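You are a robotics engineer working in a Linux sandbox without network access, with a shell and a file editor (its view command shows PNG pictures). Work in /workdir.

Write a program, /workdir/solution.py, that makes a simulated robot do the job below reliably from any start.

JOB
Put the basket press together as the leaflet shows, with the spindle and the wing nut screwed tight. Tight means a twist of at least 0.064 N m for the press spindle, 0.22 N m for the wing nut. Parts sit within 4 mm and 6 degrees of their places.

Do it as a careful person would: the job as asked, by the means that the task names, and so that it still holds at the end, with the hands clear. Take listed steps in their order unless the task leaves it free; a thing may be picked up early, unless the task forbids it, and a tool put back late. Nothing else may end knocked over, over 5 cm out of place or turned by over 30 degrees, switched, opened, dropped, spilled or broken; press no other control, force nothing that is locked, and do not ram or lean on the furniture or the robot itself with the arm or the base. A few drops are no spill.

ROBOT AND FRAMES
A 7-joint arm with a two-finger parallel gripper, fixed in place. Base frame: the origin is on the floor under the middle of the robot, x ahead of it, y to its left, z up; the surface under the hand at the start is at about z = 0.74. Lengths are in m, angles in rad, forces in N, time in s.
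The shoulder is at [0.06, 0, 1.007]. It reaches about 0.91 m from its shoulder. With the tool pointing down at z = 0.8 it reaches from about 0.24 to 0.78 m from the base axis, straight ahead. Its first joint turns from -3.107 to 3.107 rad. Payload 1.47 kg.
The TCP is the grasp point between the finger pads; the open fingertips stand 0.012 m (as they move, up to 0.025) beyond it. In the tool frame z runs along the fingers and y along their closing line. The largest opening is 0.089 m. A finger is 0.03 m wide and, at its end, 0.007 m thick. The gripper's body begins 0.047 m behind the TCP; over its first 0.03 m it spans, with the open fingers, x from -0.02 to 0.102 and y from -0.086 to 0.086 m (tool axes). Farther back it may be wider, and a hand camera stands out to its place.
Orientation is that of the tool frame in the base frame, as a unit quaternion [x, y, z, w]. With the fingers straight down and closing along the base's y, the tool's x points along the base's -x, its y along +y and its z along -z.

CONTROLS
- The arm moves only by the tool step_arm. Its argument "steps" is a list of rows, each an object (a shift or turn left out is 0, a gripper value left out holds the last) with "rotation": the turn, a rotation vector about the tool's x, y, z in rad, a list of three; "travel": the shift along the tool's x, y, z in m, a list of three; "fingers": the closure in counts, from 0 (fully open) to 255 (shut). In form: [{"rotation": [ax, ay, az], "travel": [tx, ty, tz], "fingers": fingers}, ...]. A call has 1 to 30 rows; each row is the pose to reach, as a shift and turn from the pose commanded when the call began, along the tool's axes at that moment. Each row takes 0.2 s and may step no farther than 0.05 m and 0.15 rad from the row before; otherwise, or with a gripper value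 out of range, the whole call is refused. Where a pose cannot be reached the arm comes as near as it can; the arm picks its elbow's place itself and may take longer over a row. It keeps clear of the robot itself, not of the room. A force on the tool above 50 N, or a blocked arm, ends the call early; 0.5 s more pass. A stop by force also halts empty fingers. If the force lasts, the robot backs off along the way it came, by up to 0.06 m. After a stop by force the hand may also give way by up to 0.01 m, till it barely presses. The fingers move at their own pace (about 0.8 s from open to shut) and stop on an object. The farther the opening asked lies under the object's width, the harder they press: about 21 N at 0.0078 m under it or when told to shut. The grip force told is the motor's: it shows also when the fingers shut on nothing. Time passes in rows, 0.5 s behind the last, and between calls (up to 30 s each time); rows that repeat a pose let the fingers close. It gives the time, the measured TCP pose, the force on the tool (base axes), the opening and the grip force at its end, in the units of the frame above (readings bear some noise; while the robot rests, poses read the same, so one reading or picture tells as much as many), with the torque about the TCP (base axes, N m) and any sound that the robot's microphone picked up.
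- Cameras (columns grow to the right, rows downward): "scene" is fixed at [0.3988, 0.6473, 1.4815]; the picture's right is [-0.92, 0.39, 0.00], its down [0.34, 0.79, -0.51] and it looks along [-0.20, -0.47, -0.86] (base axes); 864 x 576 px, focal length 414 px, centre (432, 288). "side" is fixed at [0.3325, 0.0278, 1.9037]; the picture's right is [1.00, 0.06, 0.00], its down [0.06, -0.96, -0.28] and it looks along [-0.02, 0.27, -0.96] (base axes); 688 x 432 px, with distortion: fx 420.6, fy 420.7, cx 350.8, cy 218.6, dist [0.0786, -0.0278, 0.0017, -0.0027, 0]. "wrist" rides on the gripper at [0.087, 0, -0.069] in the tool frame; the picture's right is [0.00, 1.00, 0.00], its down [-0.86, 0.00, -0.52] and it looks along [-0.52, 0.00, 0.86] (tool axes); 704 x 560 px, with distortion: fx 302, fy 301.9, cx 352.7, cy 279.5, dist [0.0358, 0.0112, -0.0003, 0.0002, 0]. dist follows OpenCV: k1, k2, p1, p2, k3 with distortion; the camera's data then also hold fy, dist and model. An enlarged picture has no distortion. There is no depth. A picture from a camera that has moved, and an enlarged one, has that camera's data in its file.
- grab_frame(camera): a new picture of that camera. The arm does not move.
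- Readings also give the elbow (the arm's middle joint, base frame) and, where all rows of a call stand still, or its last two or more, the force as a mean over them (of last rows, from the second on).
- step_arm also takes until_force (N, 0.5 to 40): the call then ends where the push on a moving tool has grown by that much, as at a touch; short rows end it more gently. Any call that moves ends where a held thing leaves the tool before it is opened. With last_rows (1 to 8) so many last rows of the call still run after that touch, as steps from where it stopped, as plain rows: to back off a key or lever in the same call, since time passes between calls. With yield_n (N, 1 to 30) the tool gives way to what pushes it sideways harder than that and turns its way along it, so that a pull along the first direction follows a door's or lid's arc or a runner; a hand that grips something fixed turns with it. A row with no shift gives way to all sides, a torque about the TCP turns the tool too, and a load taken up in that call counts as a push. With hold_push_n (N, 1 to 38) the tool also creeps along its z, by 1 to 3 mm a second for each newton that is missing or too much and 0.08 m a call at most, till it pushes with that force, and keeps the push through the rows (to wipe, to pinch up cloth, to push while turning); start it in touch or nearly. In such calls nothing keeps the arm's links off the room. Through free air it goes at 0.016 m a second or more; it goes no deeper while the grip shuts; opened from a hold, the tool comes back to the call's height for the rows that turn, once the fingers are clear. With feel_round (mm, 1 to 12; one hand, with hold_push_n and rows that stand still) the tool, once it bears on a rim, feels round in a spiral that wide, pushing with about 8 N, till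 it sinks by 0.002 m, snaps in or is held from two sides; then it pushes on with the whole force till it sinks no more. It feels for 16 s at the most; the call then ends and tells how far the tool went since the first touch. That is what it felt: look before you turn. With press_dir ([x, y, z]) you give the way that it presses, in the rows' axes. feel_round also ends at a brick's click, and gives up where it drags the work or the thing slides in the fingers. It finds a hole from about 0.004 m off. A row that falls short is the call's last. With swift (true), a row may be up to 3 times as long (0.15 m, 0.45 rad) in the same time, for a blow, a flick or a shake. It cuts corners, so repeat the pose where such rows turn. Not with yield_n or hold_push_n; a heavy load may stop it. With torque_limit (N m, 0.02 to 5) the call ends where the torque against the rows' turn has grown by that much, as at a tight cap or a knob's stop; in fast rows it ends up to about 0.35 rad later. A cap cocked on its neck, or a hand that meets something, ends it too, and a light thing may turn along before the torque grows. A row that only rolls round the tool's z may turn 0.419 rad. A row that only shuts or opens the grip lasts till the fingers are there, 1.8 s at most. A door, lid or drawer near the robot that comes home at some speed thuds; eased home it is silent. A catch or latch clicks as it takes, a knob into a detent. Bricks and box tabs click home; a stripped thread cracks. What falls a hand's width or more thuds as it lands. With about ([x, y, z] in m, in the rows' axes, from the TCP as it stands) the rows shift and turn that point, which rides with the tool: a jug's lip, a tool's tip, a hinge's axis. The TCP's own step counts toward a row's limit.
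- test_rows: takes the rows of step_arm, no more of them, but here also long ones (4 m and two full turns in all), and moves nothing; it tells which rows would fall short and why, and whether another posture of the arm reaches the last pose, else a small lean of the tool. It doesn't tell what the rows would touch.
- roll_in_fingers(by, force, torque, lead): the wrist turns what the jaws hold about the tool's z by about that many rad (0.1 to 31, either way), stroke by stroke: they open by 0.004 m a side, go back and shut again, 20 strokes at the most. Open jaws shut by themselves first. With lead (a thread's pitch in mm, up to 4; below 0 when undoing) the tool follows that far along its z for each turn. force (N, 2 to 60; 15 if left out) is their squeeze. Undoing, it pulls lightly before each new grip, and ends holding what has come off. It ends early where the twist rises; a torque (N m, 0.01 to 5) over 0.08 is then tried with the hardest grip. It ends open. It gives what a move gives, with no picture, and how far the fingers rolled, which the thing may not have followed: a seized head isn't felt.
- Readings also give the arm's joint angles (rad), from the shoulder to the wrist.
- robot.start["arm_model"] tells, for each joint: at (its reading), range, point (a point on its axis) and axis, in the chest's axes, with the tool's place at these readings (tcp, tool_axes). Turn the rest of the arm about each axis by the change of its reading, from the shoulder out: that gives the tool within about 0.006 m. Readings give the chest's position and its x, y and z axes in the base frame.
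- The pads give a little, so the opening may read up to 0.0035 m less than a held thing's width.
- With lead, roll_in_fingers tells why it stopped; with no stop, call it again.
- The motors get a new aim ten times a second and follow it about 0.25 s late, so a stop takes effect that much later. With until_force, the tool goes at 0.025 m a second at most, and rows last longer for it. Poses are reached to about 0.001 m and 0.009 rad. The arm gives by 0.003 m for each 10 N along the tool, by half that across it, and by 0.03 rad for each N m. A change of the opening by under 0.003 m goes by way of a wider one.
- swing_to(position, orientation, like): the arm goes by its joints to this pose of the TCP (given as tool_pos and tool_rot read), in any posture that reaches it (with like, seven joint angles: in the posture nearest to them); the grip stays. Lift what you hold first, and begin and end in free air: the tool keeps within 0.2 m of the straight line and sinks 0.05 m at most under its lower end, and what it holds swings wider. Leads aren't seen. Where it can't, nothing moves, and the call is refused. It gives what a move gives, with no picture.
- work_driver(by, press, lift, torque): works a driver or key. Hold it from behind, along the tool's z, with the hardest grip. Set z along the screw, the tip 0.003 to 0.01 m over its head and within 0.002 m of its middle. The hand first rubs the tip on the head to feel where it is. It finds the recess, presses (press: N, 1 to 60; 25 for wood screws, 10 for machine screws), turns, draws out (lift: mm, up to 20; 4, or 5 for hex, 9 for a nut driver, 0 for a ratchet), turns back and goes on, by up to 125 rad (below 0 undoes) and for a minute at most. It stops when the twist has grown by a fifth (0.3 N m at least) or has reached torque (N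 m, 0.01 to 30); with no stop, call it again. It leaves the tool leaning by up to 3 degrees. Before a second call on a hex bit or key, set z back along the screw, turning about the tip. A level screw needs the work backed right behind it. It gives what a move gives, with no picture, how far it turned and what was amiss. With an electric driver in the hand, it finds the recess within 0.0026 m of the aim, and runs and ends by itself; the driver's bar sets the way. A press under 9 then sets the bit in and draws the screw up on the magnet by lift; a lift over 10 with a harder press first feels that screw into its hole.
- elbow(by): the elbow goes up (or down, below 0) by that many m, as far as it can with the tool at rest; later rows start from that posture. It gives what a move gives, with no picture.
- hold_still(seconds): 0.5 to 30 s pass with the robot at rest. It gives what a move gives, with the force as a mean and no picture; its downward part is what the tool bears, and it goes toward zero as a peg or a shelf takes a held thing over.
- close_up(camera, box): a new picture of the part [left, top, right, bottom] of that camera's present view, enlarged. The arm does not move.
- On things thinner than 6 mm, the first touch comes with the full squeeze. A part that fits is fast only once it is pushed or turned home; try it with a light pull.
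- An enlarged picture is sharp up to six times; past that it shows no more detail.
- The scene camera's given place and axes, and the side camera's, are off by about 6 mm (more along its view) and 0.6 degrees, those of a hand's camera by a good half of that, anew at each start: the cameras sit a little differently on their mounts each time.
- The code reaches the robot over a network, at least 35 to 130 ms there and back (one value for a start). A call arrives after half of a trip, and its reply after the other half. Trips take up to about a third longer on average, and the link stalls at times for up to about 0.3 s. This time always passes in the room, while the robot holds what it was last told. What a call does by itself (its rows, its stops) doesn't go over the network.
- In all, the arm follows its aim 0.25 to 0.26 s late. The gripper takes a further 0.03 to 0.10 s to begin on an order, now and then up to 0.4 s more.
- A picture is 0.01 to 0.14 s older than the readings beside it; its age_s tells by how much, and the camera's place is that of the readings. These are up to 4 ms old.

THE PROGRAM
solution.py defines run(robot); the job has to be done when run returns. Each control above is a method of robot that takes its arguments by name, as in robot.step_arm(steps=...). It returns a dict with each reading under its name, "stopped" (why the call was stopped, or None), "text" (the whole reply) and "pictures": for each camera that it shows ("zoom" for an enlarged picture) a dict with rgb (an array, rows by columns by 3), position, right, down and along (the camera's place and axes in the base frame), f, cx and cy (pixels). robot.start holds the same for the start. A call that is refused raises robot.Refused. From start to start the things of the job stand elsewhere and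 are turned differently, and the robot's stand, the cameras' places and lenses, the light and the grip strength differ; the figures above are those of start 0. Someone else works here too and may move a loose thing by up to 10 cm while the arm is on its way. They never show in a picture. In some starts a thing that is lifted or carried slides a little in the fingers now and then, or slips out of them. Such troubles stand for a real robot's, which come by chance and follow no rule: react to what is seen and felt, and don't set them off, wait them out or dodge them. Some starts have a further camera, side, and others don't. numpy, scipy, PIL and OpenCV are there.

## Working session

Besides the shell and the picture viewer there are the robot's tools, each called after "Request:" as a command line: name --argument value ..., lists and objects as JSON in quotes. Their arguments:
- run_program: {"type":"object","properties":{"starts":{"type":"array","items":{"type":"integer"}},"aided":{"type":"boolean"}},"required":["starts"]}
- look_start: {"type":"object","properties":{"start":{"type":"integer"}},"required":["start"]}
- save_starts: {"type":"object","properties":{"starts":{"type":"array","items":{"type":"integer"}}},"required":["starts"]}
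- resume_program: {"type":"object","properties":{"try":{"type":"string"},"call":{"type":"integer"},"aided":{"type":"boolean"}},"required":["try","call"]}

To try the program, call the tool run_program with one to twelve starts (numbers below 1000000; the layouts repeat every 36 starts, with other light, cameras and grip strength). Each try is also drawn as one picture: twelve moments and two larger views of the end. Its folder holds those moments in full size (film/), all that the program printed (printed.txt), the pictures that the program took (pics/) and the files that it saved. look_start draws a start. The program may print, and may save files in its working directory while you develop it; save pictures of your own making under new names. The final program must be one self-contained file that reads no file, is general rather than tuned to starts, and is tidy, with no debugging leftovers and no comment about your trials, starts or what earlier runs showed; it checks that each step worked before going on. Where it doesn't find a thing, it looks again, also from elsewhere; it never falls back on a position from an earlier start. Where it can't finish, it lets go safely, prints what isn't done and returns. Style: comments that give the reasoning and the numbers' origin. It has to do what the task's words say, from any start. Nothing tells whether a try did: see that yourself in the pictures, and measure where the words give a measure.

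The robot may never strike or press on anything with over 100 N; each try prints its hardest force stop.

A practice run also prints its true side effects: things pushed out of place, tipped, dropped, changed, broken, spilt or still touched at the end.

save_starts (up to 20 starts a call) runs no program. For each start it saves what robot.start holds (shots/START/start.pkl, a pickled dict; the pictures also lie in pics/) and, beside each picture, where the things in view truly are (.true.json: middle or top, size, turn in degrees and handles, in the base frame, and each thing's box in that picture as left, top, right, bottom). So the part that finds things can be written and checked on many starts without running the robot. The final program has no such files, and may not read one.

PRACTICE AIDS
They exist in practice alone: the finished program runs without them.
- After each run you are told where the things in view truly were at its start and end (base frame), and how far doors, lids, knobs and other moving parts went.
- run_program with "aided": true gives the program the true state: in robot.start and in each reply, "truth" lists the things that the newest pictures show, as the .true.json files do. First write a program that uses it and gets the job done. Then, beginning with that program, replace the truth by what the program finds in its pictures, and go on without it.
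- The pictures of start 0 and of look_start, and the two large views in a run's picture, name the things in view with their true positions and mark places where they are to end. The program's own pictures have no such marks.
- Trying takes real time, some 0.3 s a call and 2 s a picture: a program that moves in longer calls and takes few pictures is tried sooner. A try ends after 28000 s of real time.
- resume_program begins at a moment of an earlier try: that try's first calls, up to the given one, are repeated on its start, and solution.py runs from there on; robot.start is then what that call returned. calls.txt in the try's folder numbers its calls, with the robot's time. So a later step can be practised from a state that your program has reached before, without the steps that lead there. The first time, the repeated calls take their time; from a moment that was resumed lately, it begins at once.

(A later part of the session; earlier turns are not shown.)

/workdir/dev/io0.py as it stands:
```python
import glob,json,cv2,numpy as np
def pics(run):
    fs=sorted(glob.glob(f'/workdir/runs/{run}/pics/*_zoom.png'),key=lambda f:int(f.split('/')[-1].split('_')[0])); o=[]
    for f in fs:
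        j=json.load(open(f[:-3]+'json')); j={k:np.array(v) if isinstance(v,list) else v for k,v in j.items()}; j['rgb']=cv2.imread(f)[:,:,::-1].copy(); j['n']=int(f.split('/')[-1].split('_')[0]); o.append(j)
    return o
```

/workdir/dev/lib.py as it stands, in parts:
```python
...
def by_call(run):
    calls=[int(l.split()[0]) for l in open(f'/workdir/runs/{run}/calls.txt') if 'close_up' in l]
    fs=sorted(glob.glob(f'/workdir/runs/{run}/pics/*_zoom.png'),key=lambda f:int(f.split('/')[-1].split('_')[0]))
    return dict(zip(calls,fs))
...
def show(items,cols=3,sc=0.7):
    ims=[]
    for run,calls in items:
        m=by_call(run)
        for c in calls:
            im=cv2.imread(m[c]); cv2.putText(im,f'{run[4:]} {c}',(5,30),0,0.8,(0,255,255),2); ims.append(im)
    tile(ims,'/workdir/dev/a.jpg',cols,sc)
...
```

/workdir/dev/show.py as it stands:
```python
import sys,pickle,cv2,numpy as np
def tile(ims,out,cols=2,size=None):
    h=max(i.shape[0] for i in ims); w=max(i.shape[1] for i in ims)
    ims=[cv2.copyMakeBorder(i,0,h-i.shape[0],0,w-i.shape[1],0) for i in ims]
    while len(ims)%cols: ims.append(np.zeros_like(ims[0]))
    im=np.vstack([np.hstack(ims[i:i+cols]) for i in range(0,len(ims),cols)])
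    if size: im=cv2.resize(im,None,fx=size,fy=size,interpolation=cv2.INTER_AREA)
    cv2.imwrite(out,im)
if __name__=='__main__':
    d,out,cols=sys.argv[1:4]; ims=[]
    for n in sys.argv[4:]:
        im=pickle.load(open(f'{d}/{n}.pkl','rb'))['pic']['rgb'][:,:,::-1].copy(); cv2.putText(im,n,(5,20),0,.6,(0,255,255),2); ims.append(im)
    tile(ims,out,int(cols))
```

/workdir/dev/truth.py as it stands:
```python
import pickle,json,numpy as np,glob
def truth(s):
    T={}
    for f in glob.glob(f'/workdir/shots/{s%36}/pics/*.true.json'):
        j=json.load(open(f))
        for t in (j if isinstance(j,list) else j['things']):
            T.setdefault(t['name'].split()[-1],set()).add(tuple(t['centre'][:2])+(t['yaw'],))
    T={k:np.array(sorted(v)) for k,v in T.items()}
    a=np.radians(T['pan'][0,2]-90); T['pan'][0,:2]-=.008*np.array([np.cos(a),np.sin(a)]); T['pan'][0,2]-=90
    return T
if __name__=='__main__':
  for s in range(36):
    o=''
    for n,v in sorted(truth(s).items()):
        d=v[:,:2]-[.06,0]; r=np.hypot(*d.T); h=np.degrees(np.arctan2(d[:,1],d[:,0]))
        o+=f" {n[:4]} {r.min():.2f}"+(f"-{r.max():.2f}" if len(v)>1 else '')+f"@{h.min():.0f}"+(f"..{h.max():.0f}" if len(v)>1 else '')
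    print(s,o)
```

View /workdir/dev/a.jpg

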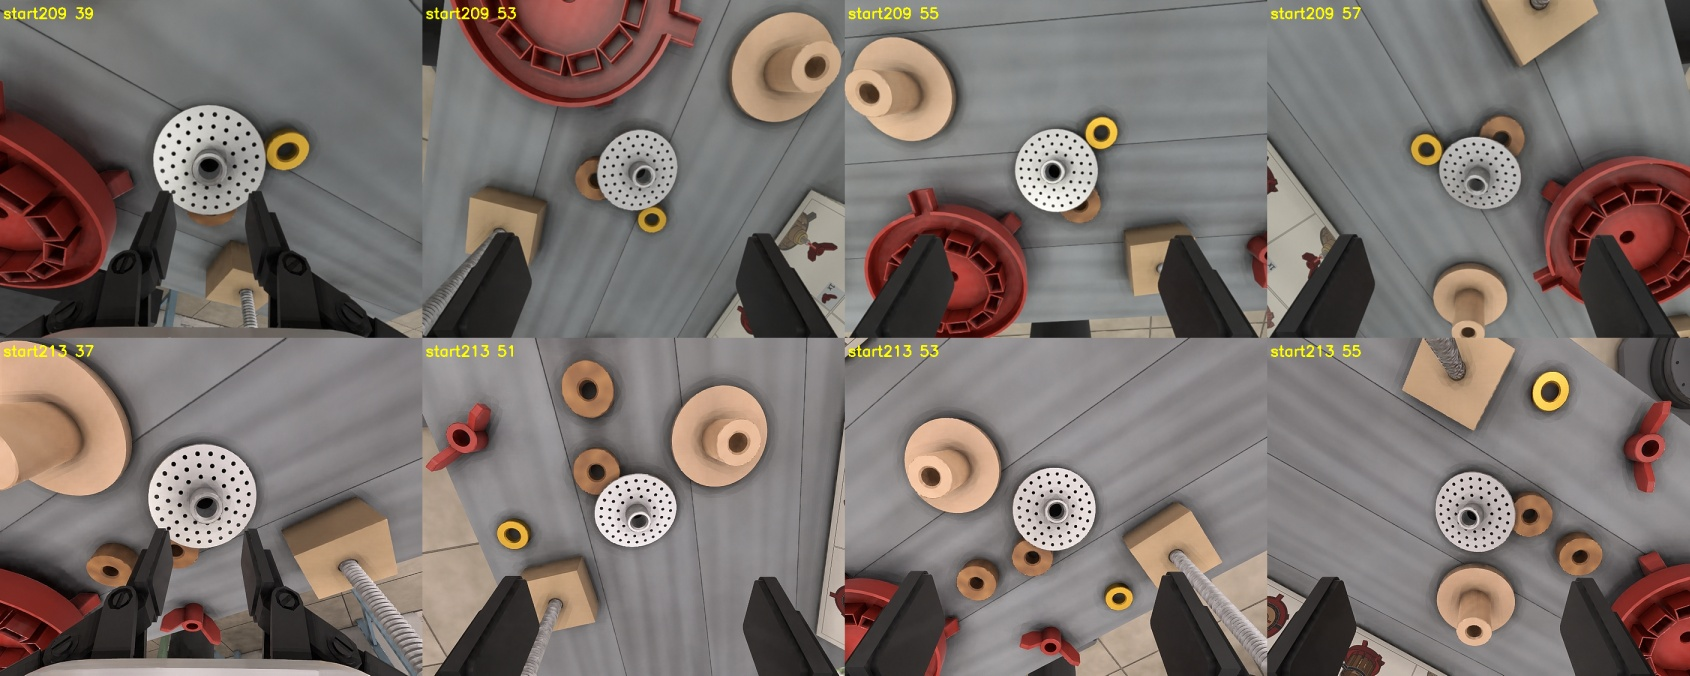

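```bash
cd /workdir/runs; for s in 210 211; do echo "=== $s"; grep -n -A22 'DROP hoop' 040_start$s/log.txt | cut -c1-220 | head -30; done;  grep -n -A22 'DROP spindle' 040_start210/log.txt | cut -c1-260; echo 212;  grep -n -A40 'DROP' 040_start212/log.txt | cut -c1-220
```

```text
=== 210
141:[268 494] DROP hoop 12 [0.564 0.251 0.93 ] from pan 0.03
142-[268 494] MISHAP the hoop dropped on purpose 1.20 [0.498 0.282 0.978] [-0.2, 0.5, -0.1]
143-[268 494] == mishap q [ 0.5  0.2  0.1  1.8 -0.   1.2  1.3]
144-[271 496] == step the hoop q [ 0.5  0.1  0.1  1.7 -0.   1.2  1.3]
145-[272 496] track pan 0.50 [ 0.623 -0.006] -0.00
146-[272 496] measure hoop 0.56 [ 0.318 -0.998 -2.081] [ 8.7 -6.7  0. ]
147-[272 496] NOT SEATED
148-[274 501] track pan 0.43 [-0.41   0.272] -0.00
149-[274 501] measure hoop 0.21 [ 0.694 -1.046 -1.409] [-0.148 -1.24   0.527]
150-[274 501] NOT SEATED
151-[276 505] track pan 0.45 [ 0.781 -0.276] 0.01
152-[276 505] measure hoop 0.19 [-0.18  -0.364 -2.991] [ 0.151  0.915 -0.257]
153-[276 505] NOT SEATED
154-[276 505] == step the hoop q [ 0.4  0.2 -0.   1.5 -0.1  1.3  1. ]
155-[276 505] take hoop [0.561 0.222 0.877] pick [ 0.516  0.568  0.905 -1.324  0.191  0.019  0.   ] place [ 0.521  0.573  0.906 -1.327  0.     0.     0.   ] pan
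156-[279 509] track pan 0.44 [-0.118 -0.249] -0.00
157-[284 516] gripped 2.60 [-1.024  0.219 -0.637] [0.2, 0.0, -0.2] 0.10
158-[285 518] MISHAP the hoop the fingers missed the hoop 31.90 [0.494 0.277 0.904] [-0.5, -0.5, 0.0]
159-[285 518] == mishap q [0.5 0.1 0.1 2.2 0.1 0.7 1.2]
160-[288 519] == step the hoop q [0.5 0.1 0.1 2.1 0.1 0.8 1.2]
161-[288 519] take hoop [0.561 0.222 0.877] pick [ 0.583  0.276  0.902  2.109 -0.191 -0.019  0.   ] place [ 0.521  0.573  0.906 -1.327  0.     0.     0.   ] pan
162-[291 526] track pan 0.47 [-0.797  0.035] -0.00
163-[296 533] gripped 1.30 [ 0.276 -0.034  0.54 ] [0.2, 0.2, -0.1] 0.10
=== 211
150:[293 524] DROP hoop 13 [0.602 0.366 0.93 ] from pan 0.04
151-[293 524] MISHAP the hoop dropped on purpose 1.20 [0.534 0.375 0.976] [0.0, 0.1, 0.4]
152-[293 524] == mishap q [ 0.6  0.5  0.1  1.4 -0.   1.3  1.3]
153-[296 526] == step the hoop q [ 0.6  0.5  0.1  1.3 -0.   1.4  1.3]
154-[297 526] track pan 0.47 [0.11  0.051] 0.00
155-[297 526] measure hoop 0.55 [ 1.296 -1.142  1.739] [-9.5 10.  -1.9]
156-[297 526] NOT SEATED
157-[299 530] track pan 0.44 [-0.364 -0.139] 0.00
158-[299 530] measure hoop 0.27 [ 0.548 -0.39  -2.001] [ 1.153 -0.295 -0.942]
159-[299 530] NOT SEATED
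160-[301 535] track pan 0.44 [-0.103  0.04 ] -0.00
161-[301 535] measure hoop 0.22 [ 0.031 -0.002 -2.509] [-0.334  0.229 -0.653]
162-[301 535] NOT SEATED
163-[301 535] == step the hoop q [ 0.5  0.6  0.   0.9 -0.1  1.5  1. ]
164-[301 535] take hoop [0.604 0.323 0.881] pick [ 0.614  0.671  0.911 -1.336 -0.237 -0.031 -0.   ] place [ 0.604  0.672  0.907 -1.312 -0.    -0.07  -0.   ] pan
165-[304 538] track pan 0.50 [-0.112  0.054] -0.00
166-[309 546] gripped 2.50 [-0.29  -0.233  0.422] [0.4, 0.1, 0.5] 0.10
167-[310 547] MISHAP the hoop the fingers missed the hoop 32.20 [0.541 0.382 0.912] [-0.2, -0.2, 0.1]
168-[310 547] == mishap q [ 0.7  0.8 -0.   1.  -0.1  1.6  1.4]
169-[313 548] == step the hoop q [ 0.7  0.8 -0.   0.9 -0.1  1.7  1.4]
170-[313 548] take hoop [0.604 0.323 0.881] pick [ 0.615  0.667  0.912 -1.357 -0.239  0.174  0.   ] place [ 0.604  0.668  0.908 -1.308  0.     0.14   0.   ] pan
171-[316 550] track pan 0.47 [ 0.324 -0.166] -0.00
172-[321 558] gripped 2.60 [ 0.235 -0.187 -0.081] [0.3, 0.3, 0.6] 0.00
248:[496 972] DROP spindle 12 [0.568 0.21  0.93 ] from pan 0.01
249-[496 972] MISHAP the spindle dropped on purpose 4.40 [0.56  0.221 1.115] [-1.0, -0.2, -0.2]
250-[496 972] == mishap q [ 0.7  0.3 -0.4  1.3  0.1  1.6  0.1]
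251-[499 974] == step the spindle q [ 0.7  0.3 -0.4  1.1  0.1  1.7  0.1]
252-[500 974] track pan 0.37 [ 2.8 -3.7] -0.04
253-[500 974] measure spindle 0.49 [-0.138  0.029  2.031] [-2.7  7.8  0. ]
254-[500 974] NOT SEATED
255-[502 978] track pan 0.38 [-0.1 -4.4] -0.03
256-[502 978] measure spindle 0.31 [-0.5 -0.1  6.3] [-2.6  7.7  0. ]
257-[502 978] NOT SEATED
258-[504 982] track pan 0.40 [-0.07  -0.782] -0.01
259-[504 982] measure spindle 0.06 [ 0.  -0.1 11.9] [ 6.2 -6.3 -0. ]
260-[504 982] NOT SEATED
261-[507 987] cand 0.02 0.46 0.49 [0.581 0.732] 1.60
262-[508 992] MISHAP the spindle the arm fell short 88.30 [0.601 0.708 1.143] [-0.2, -0.1, -0.4]
263-[508 992] == mishap q [ 1.   1.2 -0.2  0.4  0.2  0.4 -0.1]
264-[512 995] == step the spindle q [ 0.9  1.4 -0.   0.3  0.  -0.2 -0. ]
265-[512 995] take spindle [0.581 0.732 0.74 ] pick [ 0.834  0.892  0.768  0.708  0.    -1.047 -0.   ] place [ 0.569  1.405  0.767 -0.852  0.    -1.047 -0.   ] None
266-[513 998] MISHAP the spindle row 4 steps farther than a row can; nothing moved 24.50 [0.599 0.707 1.141] [0.2, -0.1, 0.5]
267-[513 998] == mishap q [ 0.9  1.4 -0.   0.3  0.  -0.2 -0. ]
268-[515 998] MISHAP the spindle row 4 steps farther than a row can; nothing moved 24.50 [0.599 0.707 1.142] [0.2, -0.1, 0.5]
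269-[515 998] == mishap q [ 0.9  1.4 -0.   0.3  0.  -0.2 -0. ]
270-[517 998] MISHAP the spindle row 4 steps farther than a row can; nothing moved 24.50 [0.599 0.707 1.142] [0.2, -0.1, 0.5]
212
170:[333 590] DROP follower 8 [0.676 0.307 0.93 ] from pan 0.13
171-[333 590] MISHAP the follower dropped on purpose 29.70 [0.606 0.359 1.029] [0.5, -0.3, 0.6]
172-[333 590] == mishap q [ 0.5  0.6  0.2  1.  -0.1  1.4  0.2]
173-[354 621] anyhow 0.75 1.23 True [0.659 0.318 0.781] 51.99
174-[354 621] anyhow 0.75 1.14 True [0.659 0.318 0.781] 51.99
175-[354 621] found follower [0.659 0.318 0.781] 2.38 0.07 lean 51.99
176-[354 621] == step the follower q [ 1.   0.9 -0.8  0.9  0.4  1.6  1.8]
177-[354 621] take follower [0.659 0.318 0.781] pick [ 0.691  0.447  0.818 -1.177 -0.063 -0.07  -0.   ] place [ 0.567  1.334  0.787 -0.003 -0.    -0.976 -0.   ] None
178-[357 634] track follower 0.81 [ 0.065 -0.354] 0.00
179-[361 641] gripped 42.10 [-0.225  0.007 -0.135] [0.1, -0.2, 0.1] 28.60
180-[362 642] way 0.83 1.01 1.02 1.02 1.02 1.02 1.02 1.02 1.02 1.02
181-[365 652] in hand follower 0.84 [0.073 0.063 0.54 ] [ 0.096 -0.106  0.106] 42.10
182-[370 664] swing from [ 0.41   0.38   0.887  2.218 -2.801  0.328  2.534] [-0.572 -0.499  1.326  1.66  -1.993 -0.834  2.295]
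183-[371 667] swung to [ 1.293  0.213  0.054  1.094 -0.01   1.834  0.009] None
184-[373 669] found follower [0.196 0.562 0.74 ] 0.00 0.07 lean 0.00
185-[373 669] == step the follower q [ 1.3 -0.   0.1  1.8  0.   0.9 -0. ]
186-[373 669] take follower [0.196 0.562 0.74 ] pick [ 0.578  1.334  0.818 -0.025  0.     0.     0.   ] place [ 0.635  0.649  0.887  0.104  0.     0.    -0.   ] pan
187-[376 674] track follower 0.75 [0.783 0.345] 0.00
188-[381 681] gripped 42.20 [0.586 0.065 0.656] [-0.7, 0.1, 0.5] 27.70
189-[382 682] way 0.83 0.88 0.88 0.93 1.01 1.01 1.01 1.01
190-[384 686] in hand follower 0.75 [ 0.254  0.031 -0.515] [-0.019 -0.164  0.   ] 42.20
191-[384 686] track pan 0.40 [0.591 0.151] 0.01
192-[385 688] MISHAP the follower stopped in row 2: the force on the tool changed by as much as was asked 42.20 [0.569 0.382 0.984] [1.1, -1.1, -0.2]
193-[385 688] == mishap q [ 0.8  0.6 -0.2  1.2  0.1  1.4 -0.2]
194-[388 690] == step the follower q [ 0.8  0.6 -0.2  1.   0.1  1.5 -0.2]
195-[388 690] way 1.01 1.01
196-[390 691] in hand follower 0.74 [-0.074 -0.11  -0.292] [-0.54  -0.002 -0.002] 42.20
197-[390 691] track pan 0.37 [1.638 0.026] -0.00
198-[391 693] MISHAP the follower stopped in row 2: the force on the tool changed by as much as was asked 42.20 [0.568 0.385 0.984] [0.0, 1.1, 0.1]
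199-[391 693] == mishap q [ 0.8  0.6 -0.2  1.1  0.1  1.4 -0.2]
200-[394 695] == step the follower q [ 0.8  0.6 -0.2  1.1  0.1  1.5 -0.2]
201-[394 695] way 1.01 1.01
202-[396 696] in hand follower 0.75 [ 0.02  -0.089  0.01 ] [-0.099  0.061 -0.001] 42.20
203-[396 696] track pan 0.43 [-2.174  0.341] -0.01
204-[396 696] way 1.01 1.04 1.12
205-[398 698] way 1.14 1.14 1.14 1.14 1.14
206-[400 700] way 1.14 1.14 1.14 1.14 1.14 1.14
207-[402 703] way 1.14 1.14 1.14 1.14 1.14 1.14 1.14 1.14 1.14
208-[404 708] way 1.14 1.14 1.14 1.14 1.14 1.14 1.14 1.14 1.14
209-[406 714] LOST the follower the pan is nowhere to be seen
210-[406 714] way 1.14 1.14 1.14 1.14 1.14 1.14 1.14 1.14 1.14
```

```bash
cd /workdir/dev; cat > t48.py <<'EOF'
from lib import *
show([('040_start210',[272,274,276,502]),('040_start211',[297,299,301]),('040_start212',[384,390]),('040_start210',[500,504,507])],4,0.6)
EOF
python3 t48.py
```

```text
(no output)
```

View /workdir/dev/a.jpg

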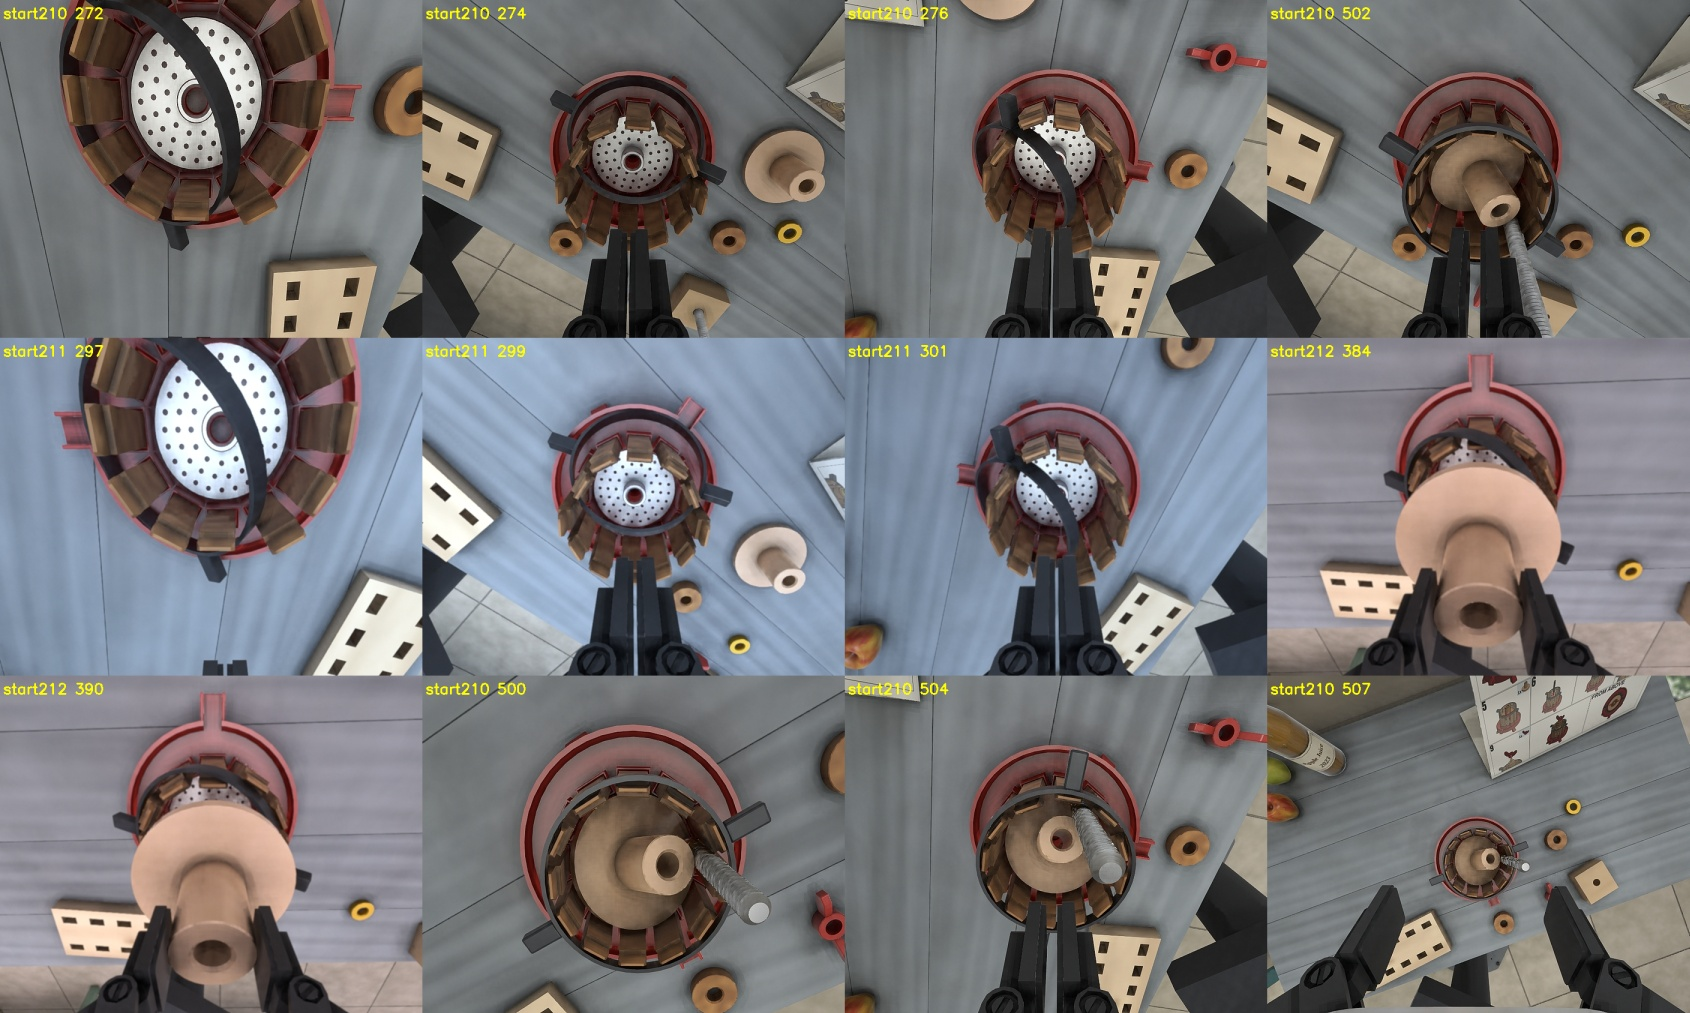

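```bash
cd /workdir/runs; for s in 206; do echo "=== $s"; grep -n -A22 'DROP' 040_start$s/log.txt | cut -c1-200 | head -30; done; echo 215; grep -n -A50 'DROP' 040_start215/log.txt | tail -50 | cut -c1-200; echo 205;  grep -n -A30 'DROP' 040_start205/log.txt | cut -c1-200 | tail -32; echo 204; grep -n -A30 'DROP wing' 040_start204/log.txt | cut -c1-200
```

```text
=== 206
68:[141 250] DROP stave 9 [0.504 0.123 0.92 ] from pan 0.02
69-[141 250] MISHAP stave 6 dropped on purpose 0.00 [0.534 0.048 1.023] [-0.6, -0.3, 0.4]
70-[141 250] == mishap q [ 0.1 -0.   0.   1.9 -0.   1.3 -0.2]
71-[144 251] == step stave 6 q [ 0.1 -0.   0.   1.8 -0.   1.3 -0.2]
72-[145 251] track pan 0.65 [-0.676  0.372] -0.00
73-[145 251] measure stave 0.24 [-0.184  0.057 -0.107] [ 0.276 -0.271  0.236]
74-[145 251] NOT SEATED
75-[147 254] track pan 0.59 [-0.134 -0.108] -0.00
76-[147 254] measure stave 0.13 [ 0.4 -0.  10. ] [ 0.079 -0.168  0.267]
77-[147 254] NOT SEATED
78-[149 258] track pan 0.61 [ 0.315 -0.584] 0.00
79-[149 258] measure stave 0.13 [-0.1 -0.  13.3] [-7.8  4.8 -0. ]
80-[149 258] NOT SEATED
81-[154 265] cand 0.11 0.61 0.34 [0.525 0.635] 1.29
82-[154 265] ends 7 1 -1.88 1.39
83-[154 265] ends 12 1 -0.00 0.05
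84-[154 265] ends 12 1 3.60 0.12
85-[156 268] cand 0.11 0.61 0.34 [0.525 0.635] 1.29
86-[156 268] ends 7 1 -1.88 1.39
87-[156 268] ends 12 1 -0.00 0.05
88-[156 268] ends 12 1 3.60 0.12
89-[158 272] ends 7 1 -2.07 -1.17
90-[158 272] ends 7 1 2.34 -2.09
215
228-[288 526] MISHAP stave 9 dropped on purpose 0.00 [ 0.484 -0.195  1.025] [-0.7, 0.0, -0.6]
229-[288 526] == mishap q [-0.1 -0.  -0.3  1.9 -0.   1.3  0.4]
230-[296 533] cand 0.11 0.68 0.33 [0.789 0.232] 0.49
231-[296 533] ends 7 2 -0.08 -1.06
232-[296 533] ends 7 2 -9.28 -10.60
233-[296 533] cand 0.01 0.38 0.32 [ 0.55  -0.115] 2.97
234-[296 533] ends 7 2 3.17 -5.31
235-[296 533] ends 12 2 10.01 7.51
236-[296 533] cand 0.02 0.64 0.55 [ 0.552 -0.118] 2.89
237-[296 533] ends 12 2 2.34 -3.72
238-[296 533] ends 12 2 0.53 3.96
239-[296 533] ends 12 2 2.91 6.43
240-[296 533] found stave [ 0.552 -0.118  0.74 ] 2.89 0.02 lean 0.00
241-[296 533] == step stave 9 q [ 0.  -0.8 -0.1  2.4 -0.1  1.   0.1]
242-[296 533] take stave [ 0.431 -0.118  0.74 ] pick [ 0.402 -0.252  0.769 -2.132  0.    -0.9   -0.   ] place [ 0.333 -0.059  0.827  0.033  0.     0.671 -0.   ] rack
243-[299 542] ends 7 1 6.53 -0.96
244-[299 542] track stave 0.66 [-2.195 -2.409] -0.00
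245-[304 549] gripped 22.20 [0.052 0.546 0.642] [-0.3, 0.7, 0.7] 25.80
246-[305 550] way 0.78 0.84 0.85 0.86 0.87 0.88 0.88 0.88 0.88 0.88 0.88
247-[307 555] in hand stave 0.78 [-0.638  0.374 -0.685] [ 0.074  2.416 -0.056] 22.20
248-[307 555] track rack 0.89 [ 0.769 -0.519] -0.00
249-[312 561] lowered True 21.41 [-2.314 -0.844] [-1.2, -1.2, 1.2]
250-[313 562] pushed None 21.21 [-1.418 -0.901] [0.4, 0.4, 5.4]
251-[314 562] in hand stave 0.75 [ 0.39   0.079 -0.342] [-0.029 -0.355  0.029] 22.20
252-[314 562] MISHAP stave 9 the stave doesn't go down 22.20 [ 0.393 -0.02   0.847] [0.4, 0.4, 5.4]
253-[314 562] == mishap q [-1.2  1.   1.4  2.  -0.7  1.8  0.7]
254-[318 566] == step stave 9 q [-0.4  0.3  0.4  2.  -0.1  1.6  0.1]
255-[318 566] way 0.88 0.88
256-[320 567] in hand stave 0.76 [ 0.393 -0.067  0.017] [-0.014 -0.443  0.022] 22.20
257-[320 567] track rack 0.90 [-0.613 -0.083] 0.00
258-[325 572] lowered True 22.23 [-0.704  0.358] [-0.5, -0.3, 0.6]
259-[326 574] pushed None 21.98 [-0.502  0.07 ] [-1.4, 0.2, 8.5]
260-[327 574] in hand stave 0.77 [ 0.154  0.063 -0.063] [-0.039 -0.178  0.047] 22.20
261-[327 574] MISHAP stave 9 the stave doesn't go down 22.20 [ 0.393 -0.02   0.848] [-1.4, 0.2, 8.5]
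262-[327 574] == mishap q [-0.4  0.3  0.4  2.  -0.1  1.5  0.1]
263-[330 576] == step stave 9 q [-0.4  0.3  0.4  2.  -0.1  1.6  0.1]
264-[330 576] way 0.88 0.88
265-[332 577] in hand stave 0.73 [-0.505  0.051 -0.177] [-0.105  1.781  0.132] 22.20
266-[332 577] track rack 0.91 [ 0.312 -0.191] 0.00
267-[337 583] lowered True 21.90 [-2.201 -0.533] [0.7, 0.1, 0.8]
268-[338 600] pushed None 19.31 [1.635 1.306] [0.1, -0.6, 7.3]
269-[339 617] pushed None 16.23 [ 2.001 -1.591] [3.4, -1.2, 8.8]
270-[340 633] pushed None 9.16 [4.1 1.2] [-0.7, -2.5, 3.7]
271-[341 642] !! step_arm ['mean force: [1.09, -1.48, 6.81]', 'the tool went since the first touch: [0.0038, 0.0008, -0.0097]', 'stopped in row 5: it sank and bears again, or is held from two sides; t
272-[341 642] pushed stopped in row 5: it sank and bears again, or is held from two sides; the commanded pose is now the measured one 0.17 [5.1 5.7] [0.6, -0.9, 1.4]
273-[344 645] track rack 0.22 [-4.6  4.9] 0.03
274-[344 645] measure stave 0.03 [ 0.4 -0.  21. ] [ 6.4 -3.2  0.1]
275-[344 645] NOT SEATED
276-[346 648] track rack 0.22 [-4.8  5.6] -0.04
277-[346 648] measure stave 0.11 [0.  0.  3.8] [ 6.7  8.3 -0.3]
205
184-[352 685] == step the lower block q [ 0.5  0.1  0.4  1.6 -0.   1.4  0.1]
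185-[353 685] track pan 0.64 [-0.059 -0.026] -0.00
186-[353 685] measure block 0.21 [-0.3 -0.2 36. ] [-0.081  0.146  0.006]
187-[353 685] NOT SEATED
188-[355 688] track pan 0.63 [ 0.222 -0.357] 0.00
189-[355 688] measure block 0.12 [-0.275 -0.111 -0.019] [0.025 0.339 0.001]
190-[355 688] NOT SEATED
191-[357 692] track pan 0.62 [-0.041  0.406] 0.00
192-[357 692] measure block 0.10 [0.004 0.063 0.606] [-0.126 -0.15  -0.   ]
193-[357 692] NOT SEATED
194-[360 697] found block [0.269 1.033 0.74 ] 0.00 0.02 lean 0.00
195-[360 697] == step the lower block q [ 0.6 -0.3  0.3  2.   0.1  0.9 -0.1]
196-[360 697] take block [0.743 0.076 0.74 ] pick [ 0.687  0.11   0.765 -0.11   0.     0.    -0.   ] place [ 0.509  0.885  0.908 -0.096  0.     0.    -0.   ] pan
197-[363 703] track block 0.91 [-0.145  0.626] 0.00
198-[368 710] gripped 51.80 [0.55  0.637 0.755] [0.5, -0.6, 0.6] 27.80
199-[369 711] way 0.78 0.83 0.83 0.83 0.83 0.91 0.96 1.03 1.03
200:[372 717] DROP block 8 [0.622 0.251 0.802] from pan 0.28
201-[372 717] MISHAP the lower block dropped on purpose 39.80 [0.557 0.309 0.92 ] [0.4, -0.7, 0.0]
202-[372 717] == mishap q [ 0.4  0.4  0.2  1.6 -0.1  1.1  0.2]
203-[378 722] found block [0.458 0.118 0.74 ] 0.00 0.02 lean 0.00
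204-[378 722] == step the lower block q [ 0.4 -0.   0.2  1.8  0.   0.9 -0. ]
205-[378 722] take block [0.458 0.118 0.74 ] pick [ 0.415  0.289  0.765 -0.289  0.     0.     0.   ] place [ 0.509  0.885  0.908 -0.096  0.     0.    -0.   ] pan
206-[381 727] track block 0.91 [-0.103  0.846] 0.00
207-[386 734] gripped 51.70 [-1.038 -0.303  0.241] [0.3, -0.9, 0.3] 27.80
208-[387 735] way 0.78 0.84 0.91 0.98 1.03 1.03
209-[389 739] in hand block 0.68 [-0.083 -0.047 -0.366] [-0.044 -0.379  0.001] 51.70
210-[389 739] track pan 0.63 [-0.097  0.014] -0.00
211-[394 748] lowered False -2.25 [-0.605 -1.284] [0.6, 0.4, -1.0]
212-[397 750] track pan 0.68 [-0.203  0.093] -0.00
213-[397 750] measure block 0.81 [-0.123  0.206  0.625] [-0.238  0.177  0.   ]
214-[397 750] == step the upper block q [ 0.5  0.1  0.4  1.9 -0.1  1.1  0.1]
215-[397 750] LOST the upper block the block stands where the hand can't take it
204
326:[585 1188] DROP wing nut 12 [0.58  0.358 1.   ] from pan 0.01
327-[585 1188] MISHAP the wing nut dropped on purpose 18.30 [0.577 0.365 1.058] [-0.2, -0.1, -0.2]
328-[585 1188] == mishap q [ 0.5  0.7  0.2  0.9 -0.1  1.6 -0. ]
329-[588 1190] == step the wing nut q [ 0.5  0.7  0.2  0.7 -0.1  1.7 -0.1]
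330-[589 1190] track pan 0.46 [ 0.25 -0.06] 0.00
331-[589 1190] measure wing nut 0.05 [-0.5  0.7 13.2] [-0.394 -0.312 -0.818]
332-[589 1190] NOT SEATED
333-[591 1192] track pan 0.45 [-0.362 -0.17 ] -0.00
334-[591 1192] measure wing nut 0.07 [-0.4  0.5 16. ] [ 7.7 -7.5 -2.3]
335-[591 1192] NOT SEATED
336-[593 1197] track pan 0.46 [ 0.292 -0.057] 0.00
337-[593 1197] measure wing nut -0.03 [ 0.109 -0.026  0.115] [ 0.476  0.42  -0.29 ]
338-[593 1197] NOT SEATED
339-[611 1233] anyhow 0.75 0.95 True [0.622 0.299 0.921] 174.28
340-[611 1233] anyhow 0.48 0.95 True [0.619 0.299 0.894] 5.94
341-[611 1233] anyhow 0.75 0.85 True [0.622 0.299 0.921] 174.31
342-[611 1233] anyhow 0.48 0.85 True [0.619 0.3   0.894] 5.87
343-[611 1233] found wing nut [0.622 0.299 0.921] -0.89 0.04 lean 174.28
344-[611 1233] == step the wing nut q [ 1.1  0.8 -1.   1.   0.5  1.7  1.7]
345-[611 1233] LOST the wing nut the wing nut stands where the hand can't take it
```

```bash
cd /workdir/runs; grep -n -E 'DROP|MISHAP|found|take|anyhow|== step' 040_start207/log.txt | cut -c1-200 | head -70; echo; grep -n -E 'DROP|MISHAP|found|anyhow|NOT' 040_start214/log.txt | cut -c1-200 | head -70
```

```text
1:[18 38] == step the pan q [ 0.1  0.2  0.2  1.8 -0.1  0.8  0. ]
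2:[18 38] == step fetching far parts q [ 0.1  0.2  0.2  1.8 -0.1  0.8  0. ]
3:[18 38] == step the drain disc q [ 0.1  0.2  0.2  1.8 -0.1  0.8  0. ]
4:[18 38] take drain disc [ 0.671 -0.189  0.74 ] pick [ 0.639 -0.299  0.77  -0.486  0.     0.     0.   ] place [ 0.599  0.289  0.815 -0.13   0.     0.    -0.   ] pan
13:[34 66] == step stave 1 q [ 0.1  0.5  0.2  1.6 -0.1  1.   0.2]
14:[34 66] take stave [0.407 0.34  0.746] pick [0.489 0.78  0.819 0.682 0.    0.    0.   ] place [ 0.661  0.295  0.858 -1.445  0.     0.     0.   ] pan
18:[46 88] DROP stave 20 [0.618 0.208 0.844] from pan 0.04
19:[46 88] MISHAP stave 1 dropped on purpose 0.00 [0.693 0.192 0.936] [0.7, 0.6, -0.2]
21:[49 90] == step stave 1 q [ 0.3  0.7  0.1  1.  -0.   1.4  1.5]
42:[63 114] found stave [1.005 0.424 0.74 ] 0.67 0.11 lean 0.00
43:[63 114] == step stave 1 q [ 0.5 -0.7  0.4  2.3  0.4  1.  -0.3]
44:[63 114] take stave [0.412 0.385 0.746] pick [ 0.525  0.835  0.819  0.626  0.     0.    -0.   ] place [ 0.661  0.295  0.858 -1.444  0.     0.     0.   ] pan
48:[75 135] DROP stave 7 [0.382 0.275 0.844] from pan 0.27
49:[75 135] MISHAP stave 1 dropped on purpose 0.00 [0.431 0.258 0.937] [0.8, 0.4, -0.6]
52:[83 142] found stave [0.371 0.274 0.74 ] 0.88 0.11 lean 0.00
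53:[83 142] == step stave 1 q [ 0.6 -0.9  0.2  2.4  0.3  1.1 -0.2]
54:[83 142] take stave [0.371 0.274 0.74 ] pick [ 0.418  0.724  0.814  0.157 -0.    -0.07  -0.   ] place [ 0.661  0.296  0.859 -1.446  0.    -0.07   0.   ] pan
63:[101 171] == step stave 2 q [ 0.4  0.7 -0.1  1.1 -0.   1.3  1.5]
64:[101 171] take stave [0.471 0.333 0.746] pick [0.526 0.675 0.819 0.785 0.    0.    0.   ] place [ 0.656  0.247  0.858  1.221  0.     0.    -0.   ] pan
70:[111 195] MISHAP stave 2 stopped in row 6: the force on the tool changed by as much as was asked 12.30 [0.697 0.16  0.903] [0.7, 0.5, 1.4]
72:[114 197] == step stave 2 q [ 0.1  0.7  0.3  1.1 -0.2  1.3 -1.1]
76:[117 203] MISHAP stave 2 stopped in row 6: the force on the tool changed by as much as was asked 12.30 [0.695 0.16  0.903] [0.2, -0.3, 1.1]
78:[120 205] == step stave 2 q [ 0.1  0.7  0.3  1.1 -0.2  1.3 -1.1]
82:[123 212] MISHAP stave 2 stopped in row 6: the force on the tool changed by as much as was asked 12.30 [0.696 0.162 0.907] [0.1, 1.2, 1.8]
84:[126 213] == step stave 2 q [ 0.1  0.7  0.3  1.1 -0.2  1.3 -1.1]
91:[136 231] == step stave 2 q [ 0.4  0.2  0.4  1.9 -0.1  1.  -0.5]
92:[136 231] take stave [0.412 0.385 0.746] pick [0.519 0.826 0.819 0.635 0.    0.    0.   ] place [0.655 0.247 0.858 1.219 0.    0.    0.   ] pan
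98:[148 253] MISHAP stave 2 stopped in row 6: the force on the tool changed by as much as was asked 11.50 [0.698 0.161 0.902] [-0.1, 0.3, 0.2]
100:[151 255] == step stave 2 q [ 0.1  0.7  0.2  1.1 -0.2  1.3 -1.1]
104:[154 262] MISHAP stave 2 stopped in row 6: the force on the tool changed by as much as was asked 11.50 [0.696 0.159 0.903] [-0.8, 0.2, 0.4]
106:[157 264] == step stave 2 q [ 0.1  0.7  0.3  1.1 -0.2  1.3 -1.1]
110:[160 270] MISHAP stave 2 stopped in row 6: the force on the tool changed by as much as was asked 11.50 [0.697 0.159 0.903] [0.7, 0.5, 0.2]
112:[163 272] == step stave 2 q [ 0.1  0.7  0.2  1.1 -0.2  1.3 -1.1]
119:[173 290] == step stave 2 q [ 0.4  0.2  0.4  1.9 -0.1  1.  -0.5]
120:[173 290] take stave [0.412 0.386 0.746] pick [ 0.519  0.826  0.819  0.634  0.     0.    -0.   ] place [ 0.655  0.246  0.858  1.218  0.     0.    -0.   ] pan
126:[185 312] MISHAP stave 2 stopped in row 6: the force on the tool changed by as much as was asked 12.10 [0.698 0.161 0.902] [0.5, -0.9, 2.0]
128:[188 314] == step stave 2 q [ 0.1  0.7  0.2  1.1 -0.2  1.3 -1.1]
132:[191 321] MISHAP stave 2 stopped in row 6: the force on the tool changed by as much as was asked 12.10 [0.699 0.159 0.901] [0.9, -0.5, 0.2]
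134:[194 323] == step stave 2 q [ 0.1  0.7  0.2  1.1 -0.2  1.3 -1.1]
138:[197 330] MISHAP stave 2 stopped in row 6: the force on the tool changed by as much as was asked 12.10 [0.696 0.157 0.9  ] [-0.8, 1.0, -0.8]
140:[200 331] == step stave 2 q [ 0.1  0.7  0.2  1.2 -0.2  1.3 -1.1]
147:[208 348] == step stave 2 q [ 0.4  0.2  0.4  1.9 -0.1  1.  -0.5]
148:[208 348] take stave [0.412 0.386 0.746] pick [0.519 0.827 0.819 0.633 0.    0.    0.   ] place [0.655 0.247 0.858 1.219 0.    0.    0.   ] pan
157:[226 375] MISHAP stave 2 the stave doesn't go down 12.00 [0.695 0.16  0.884] [-0.1, -0.3, 7.9]
159:[229 377] == step stave 2 q [ 0.1  0.7  0.3  1.2 -0.2  1.3 -1.1]
168:[240 395] == step stave 3 q [ 0.1  0.7  0.3  1.1 -0.2  1.4 -1.1]
169:[240 395] take stave [0.417 0.432 0.746] pick [0.557 0.875 0.819 0.584 0.    0.    0.   ] place [ 0.647  0.352  0.858 -0.981  0.     0.     0.   ] pan
173:[252 416] DROP stave 19 [0.671 0.221 0.93 ] from pan 0.06
174:[252 416] MISHAP stave 3 dropped on purpose 0.10 [0.668 0.223 1.022] [0.2, -0.8, -0.3]
176:[255 418] == step stave 3 q [ 0.4  0.8 -0.   0.7  0.   1.7  1. ]
179:[256 418] == step stave 4 q [ 0.4  0.8 -0.   0.7  0.   1.7  1. ]
180:[256 418] take stave [0.476 0.379 0.746] pick [ 0.559  0.734  0.819  0.726  0.     0.    -0.   ] place [ 0.636  0.207  0.858  0.738  0.     0.    -0.   ] pan
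189:[275 453] == step stave 5 q [ 0.1  0.6  0.2  1.2 -0.1  1.3 -0.7]
190:[275 453] take stave [0.481 0.425 0.746] pick [0.595 0.786 0.819 0.674 0.    0.    0.   ] place [ 0.622  0.384  0.858 -0.486  0.     0.    -0.   ] pan
199:[294 487] == step stave 6 q [ 0.4  0.5  0.   1.4 -0.   1.2  0.5]
200:[294 487] take stave [0.422 0.477 0.746] pick [0.596 0.918 0.819 0.541 0.    0.    0.   ] place [0.607 0.186 0.858 0.237 0.    0.    0.   ] pan
209:[313 522] == step stave 7 q [ 0.1  0.5  0.1  1.4 -0.   1.2 -0.2]
210:[313 522] take stave [0.486 0.47  0.746] pick [ 0.631  0.831  0.819  0.628  0.     0.    -0.   ] place [ 0.59   0.392  0.858  0.029  0.     0.    -0.   ] pan
219:[332 554] == step stave 8 q [ 0.3  0.4  0.1  1.6 -0.1  1.2  0. ]
220:[332 554] take stave [0.427 0.523 0.746] pick [ 0.635  0.955  0.819  0.505  0.     0.    -0.   ] place [ 0.575  0.191  0.858 -0.291  0.     0.    -0.   ] pan
224:[344 574] DROP stave 12 [0.581 0.309 0.891] from pan 0.15
225:[344 574] MISHAP stave 8 dropped on purpose 0.10 [0.608 0.216 1.022] [0.4, 0.2, -0.4]
238:[352 582] found stave [0.541 0.364 0.74 ] -0.98 0.01 lean 0.00
239:[352 582] == step stave 8 q [ 0.4 -0.4  0.2  2.1  0.1  0.9 -0.1]
240:[352 582] take stave [0.491 0.516 0.746] pick [0.669 0.871 0.819 0.589 0.    0.    0.   ] place [ 0.575  0.191  0.858 -0.291  0.     0.    -0.   ] pan

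8:[30 61] DROP drain disc 17 [0.595 0.24  0.841] from pan 0.05
9:[30 61] MISHAP the drain disc dropped on purpose 15.80 [0.616 0.269 0.895] [0.0, 0.0, 0.3]
31:[67 122] DROP stave 18 [0.549 0.34  0.902] from pan 0.10
32:[67 122] MISHAP stave 2 dropped on purpose 0.00 [0.604 0.335 0.995] [0.3, 0.6, -0.2]
44:[75 130] found stave [0.586 0.424 0.74 ] -1.88 0.01 lean 0.00
70:[123 223] DROP stave 19 [0.593 0.359 0.905] from pan 0.09
71:[123 223] MISHAP stave 4 dropped on purpose 0.00 [0.629 0.336 1.023] [0.3, 0.2, 0.1]
76:[127 225] NOT SEATED
79:[129 229] NOT SEATED
82:[131 233] NOT SEATED
90:[136 240] found stave [0.563 0.466 0.74 ] -2.68 0.02 lean 0.00
106:[167 294] DROP stave 7 [0.504 0.305 0.87 ] from pan 0.12
107:[167 294] MISHAP stave 5 dropped on purpose 0.00 [0.581 0.278 0.963] [-0.1, 0.1, -0.1]
113:[175 302] found stave [0.5   0.302 0.74 ] -0.18 0.11 lean 0.00
139:[223 390] DROP stave 13 [0.549 0.315 0.904] from pan 0.09
140:[223 390] MISHAP stave 7 dropped on purpose 0.00 [0.626 0.242 1.024] [0.6, 0.9, -0.4]
152:[244 428] anyhow 0.64 1.33 True [0.649 0.28  0.786] 68.48
153:[244 428] anyhow 0.71 1.33 True [0.55  0.304 0.824] 110.05
154:[244 428] anyhow 0.69 1.29 True [0.547 0.305 0.824] 109.09
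155:[244 428] anyhow 0.63 1.29 True [0.651 0.28  0.782] 66.23
156:[244 428] anyhow 0.68 1.26 True [0.547 0.305 0.824] 109.00
157:[244 428] anyhow 0.61 1.26 True [0.649 0.28  0.785] 67.11
158:[244 428] anyhow 0.64 1.25 True [0.547 0.305 0.824] 109.44
159:[244 428] anyhow 0.62 1.25 True [0.649 0.28  0.785] 67.16
160:[244 428] anyhow 0.66 1.22 True [0.55  0.303 0.826] 110.14
161:[244 428] anyhow 0.62 1.22 True [0.65  0.28  0.787] 69.20
162:[244 428] anyhow 0.65 1.22 True [0.649 0.28  0.785] 67.15
163:[244 428] anyhow 0.70 1.22 True [0.55  0.304 0.824] 110.17
164:[244 428] anyhow 0.46 1.18 True [0.548 0.305 0.83 ] 114.42
165:[244 428] anyhow 0.65 1.17 True [0.649 0.28  0.785] 67.13
166:[244 428] anyhow 0.70 1.17 True [0.55  0.304 0.824] 110.18
167:[244 428] found stave [0.55  0.304 0.824] 1.38 0.11 lean 110.05
182:[265 489] found stave [0.12  0.543 0.74 ] -1.81 0.01 lean 0.00
```

```bash
cd /workdir/runs; sed -n 4,20p 040_start214/log.txt | cut -c1-200; tail -22 040_start206/log.txt | cut -c1-200;  tail -30 040_start215/log.txt | grep -v -E 'ends|cand' | cut -c1-200; cd ../dev;  cat > t48.py <<'EOF'
from lib import *
for r in ('040_start214','040_start206','040_start215'): print(list(by_call(r))[-60:])
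show([('040_start214',[32,34]),('040_start206',[147,165]),('040_start215',[307,346]),('040_start205',[355]),('040_start204',[593])],4,0.6)
EOF
python3 t48.py
```

```text
[18 39] take drain disc [0.912 0.006 0.74 ] pick [ 0.843  0.007  0.773 -0.007 -0.    -0.768 -0.   ] place [ 0.618  0.451  0.818 -0.061  0.    -0.768  0.   ] pan
[21 46] track drain disc 0.90 [0.198 0.905] 0.00
[26 53] gripped 27.50 [-0.657 -0.288  0.613] [1.0, 0.2, 0.7] 21.70
[27 54] way 0.78 0.83 0.85 0.85 0.87 0.87 0.87 0.87 0.87
[30 61] DROP drain disc 17 [0.595 0.24  0.841] from pan 0.05
[30 61] MISHAP the drain disc dropped on purpose 15.80 [0.616 0.269 0.895] [0.0, 0.0, 0.3]
[30 61] == mishap q [ 0.7  0.3 -0.2  2.3 -0.1 -0.2  0.2]
[33 63] == step the drain disc q [ 0.7  0.3 -0.2  2.2 -0.1 -0.1  0.2]
[34 63] track pan 0.77 [0.002 0.128] 0.00
[34 63] measure drain disc 0.63 [ 0.359 -0.144  0.885] [-0.057 -0.072 -0.028]
[34 63] == step stave 1 q [ 0.7  0.3 -0.2  2.2 -0.1 -0.1  0.2]
[34 63] take stave [0.357 0.27  0.746] pick [ 0.402  0.728  0.819 -1.55   0.     0.     0.   ] place [0.69  0.451 0.858 1.511 0.    0.    0.   ] pan
[36 67] swing from [ 0.674  0.26  -0.237  2.246 -0.08  -0.126  0.155] [ 0.714 -0.044 -0.248  1.855 -0.105  0.562  0.129]
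[37 70] swung to [ 0.492  0.218 -0.051  1.086  0.009  1.84  -0.007] None
[39 74] track rack 0.70 [-0.194  0.19 ] -0.00
[44 82] gripped 11.90 [ 0.049 -0.616 -0.045] [-0.3, -0.6, 0.0] 21.50
[45 84] way 0.85 0.92 0.92 0.92 0.92 0.92
[158 272] ends 12 1 1.04 -2.04
[160 276] ends 7 1 -2.07 -1.17
[160 276] ends 7 1 2.34 -2.09
[160 276] ends 12 1 0.64 0.23
[160 276] ends 12 1 1.04 -2.04
[167 296] anyhow 0.72 1.25 True [0.499 0.157 0.815] 90.53
[167 296] anyhow 0.61 1.25 True [0.543 0.054 0.809] 82.37
[167 296] anyhow 0.73 1.17 True [0.499 0.157 0.816] 90.86
[167 296] anyhow 0.61 1.17 True [0.543 0.054 0.808] 82.31
[167 296] anyhow 0.72 1.16 True [0.499 0.157 0.815] 90.79
[167 296] anyhow 0.60 1.16 True [0.543 0.054 0.809] 82.32
[167 296] anyhow 0.61 1.16 True [0.543 0.054 0.809] 82.35
[167 296] anyhow 0.72 1.16 True [0.499 0.157 0.816] 90.94
[167 296] anyhow 0.66 1.14 True [0.498 0.157 0.813] 88.91
[167 296] anyhow 0.40 1.14 True [0.54  0.051 0.82 ] 92.79
[167 296] anyhow 0.54 1.13 True [0.538 0.057 0.825] 94.69
[167 296] anyhow 0.72 1.13 True [0.499 0.157 0.815] 90.41
[167 296] anyhow 0.72 1.12 True [0.499 0.157 0.815] 90.65
[167 296] anyhow 0.61 1.12 True [0.543 0.054 0.809] 82.44
[167 296] found stave [0.499 0.157 0.815] 0.38 0.11 lean 90.53
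[167 296] == step stave 6 q [ 0.7  0.  -0.6  1.9 -0.2  1.3  2.1]
[167 296] LOST stave 6 the stave stands where the hand can't take it
[366 688] anyhow 0.75 1.25 True [ 0.369 -0.049  0.743] 87.90
[366 688] anyhow 0.82 1.25 True [0.452 0.027 0.741] 86.96
[366 688] anyhow 0.78 1.16 True [ 0.368 -0.048  0.75 ] 92.15
[366 688] anyhow 0.76 1.16 True [0.455 0.024 0.741] 82.45
[366 688] anyhow 0.74 1.15 True [ 0.372 -0.052  0.748] 89.94
[366 688] anyhow 0.80 1.15 True [0.452 0.027 0.741] 87.87
[366 688] anyhow 0.76 1.14 True [ 0.368 -0.048  0.749] 91.66
[366 688] anyhow 0.83 1.14 True [0.452 0.027 0.741] 84.33
[366 688] anyhow 0.74 1.12 True [ 0.372 -0.052  0.747] 90.07
[366 688] anyhow 0.70 1.12 True [0.455 0.024 0.743] 89.93
[366 688] anyhow 0.83 1.09 True [0.452 0.027 0.741] 84.40
[366 688] anyhow 0.77 1.09 True [ 0.369 -0.048  0.744] 88.62
[366 688] anyhow 0.77 1.05 True [ 0.368 -0.048  0.749] 91.29
[366 688] anyhow 0.78 1.05 True [0.455 0.024 0.742] 82.79
[366 688] found stave [0.452 0.027 0.741] -0.94 0.11 lean 86.96
[367 707] == step stave 9 q [-0.5 -0.6  0.4  2.5  0.   1.3  1.9]
[367 707] LOST stave 9 the stave stands where the hand can't take it
[8, 10, 12, 14, 16, 18, 21, 32, 34, 39, 47, 55, 58, 69, 73, 75, 78, 86, 94, 97, 103, 111, 114, 125, 127, 129, 131, 134, 136, 139, 147, 155, 158, 169, 173, 175, 178, 184, 192, 195, 203, 211, 214, 225, 229, 231, 233, 235, 237, 240, 242, 244, 247, 255, 263, 265, 268, 273, 280, 283]
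[4, 6, 8, 10, 12, 14, 16, 18, 21, 29, 34, 37, 45, 53, 57, 65, 73, 76, 84, 92, 95, 103, 111, 114, 121, 129, 132, 143, 145, 147, 149, 152, 154, 156, 158, 160, 163, 165, 167]
[109, 111, 113, 116, 118, 121, 129, 137, 141, 149, 153, 155, 157, 159, 161, 164, 166, 168, 171, 179, 185, 187, 190, 198, 206, 209, 216, 222, 225, 231, 239, 242, 250, 258, 261, 269, 277, 280, 290, 294, 296, 299, 307, 314, 316, 320, 327, 329, 332, 344, 346, 348, 351, 353, 355, 357, 359, 362, 364, 366]
```

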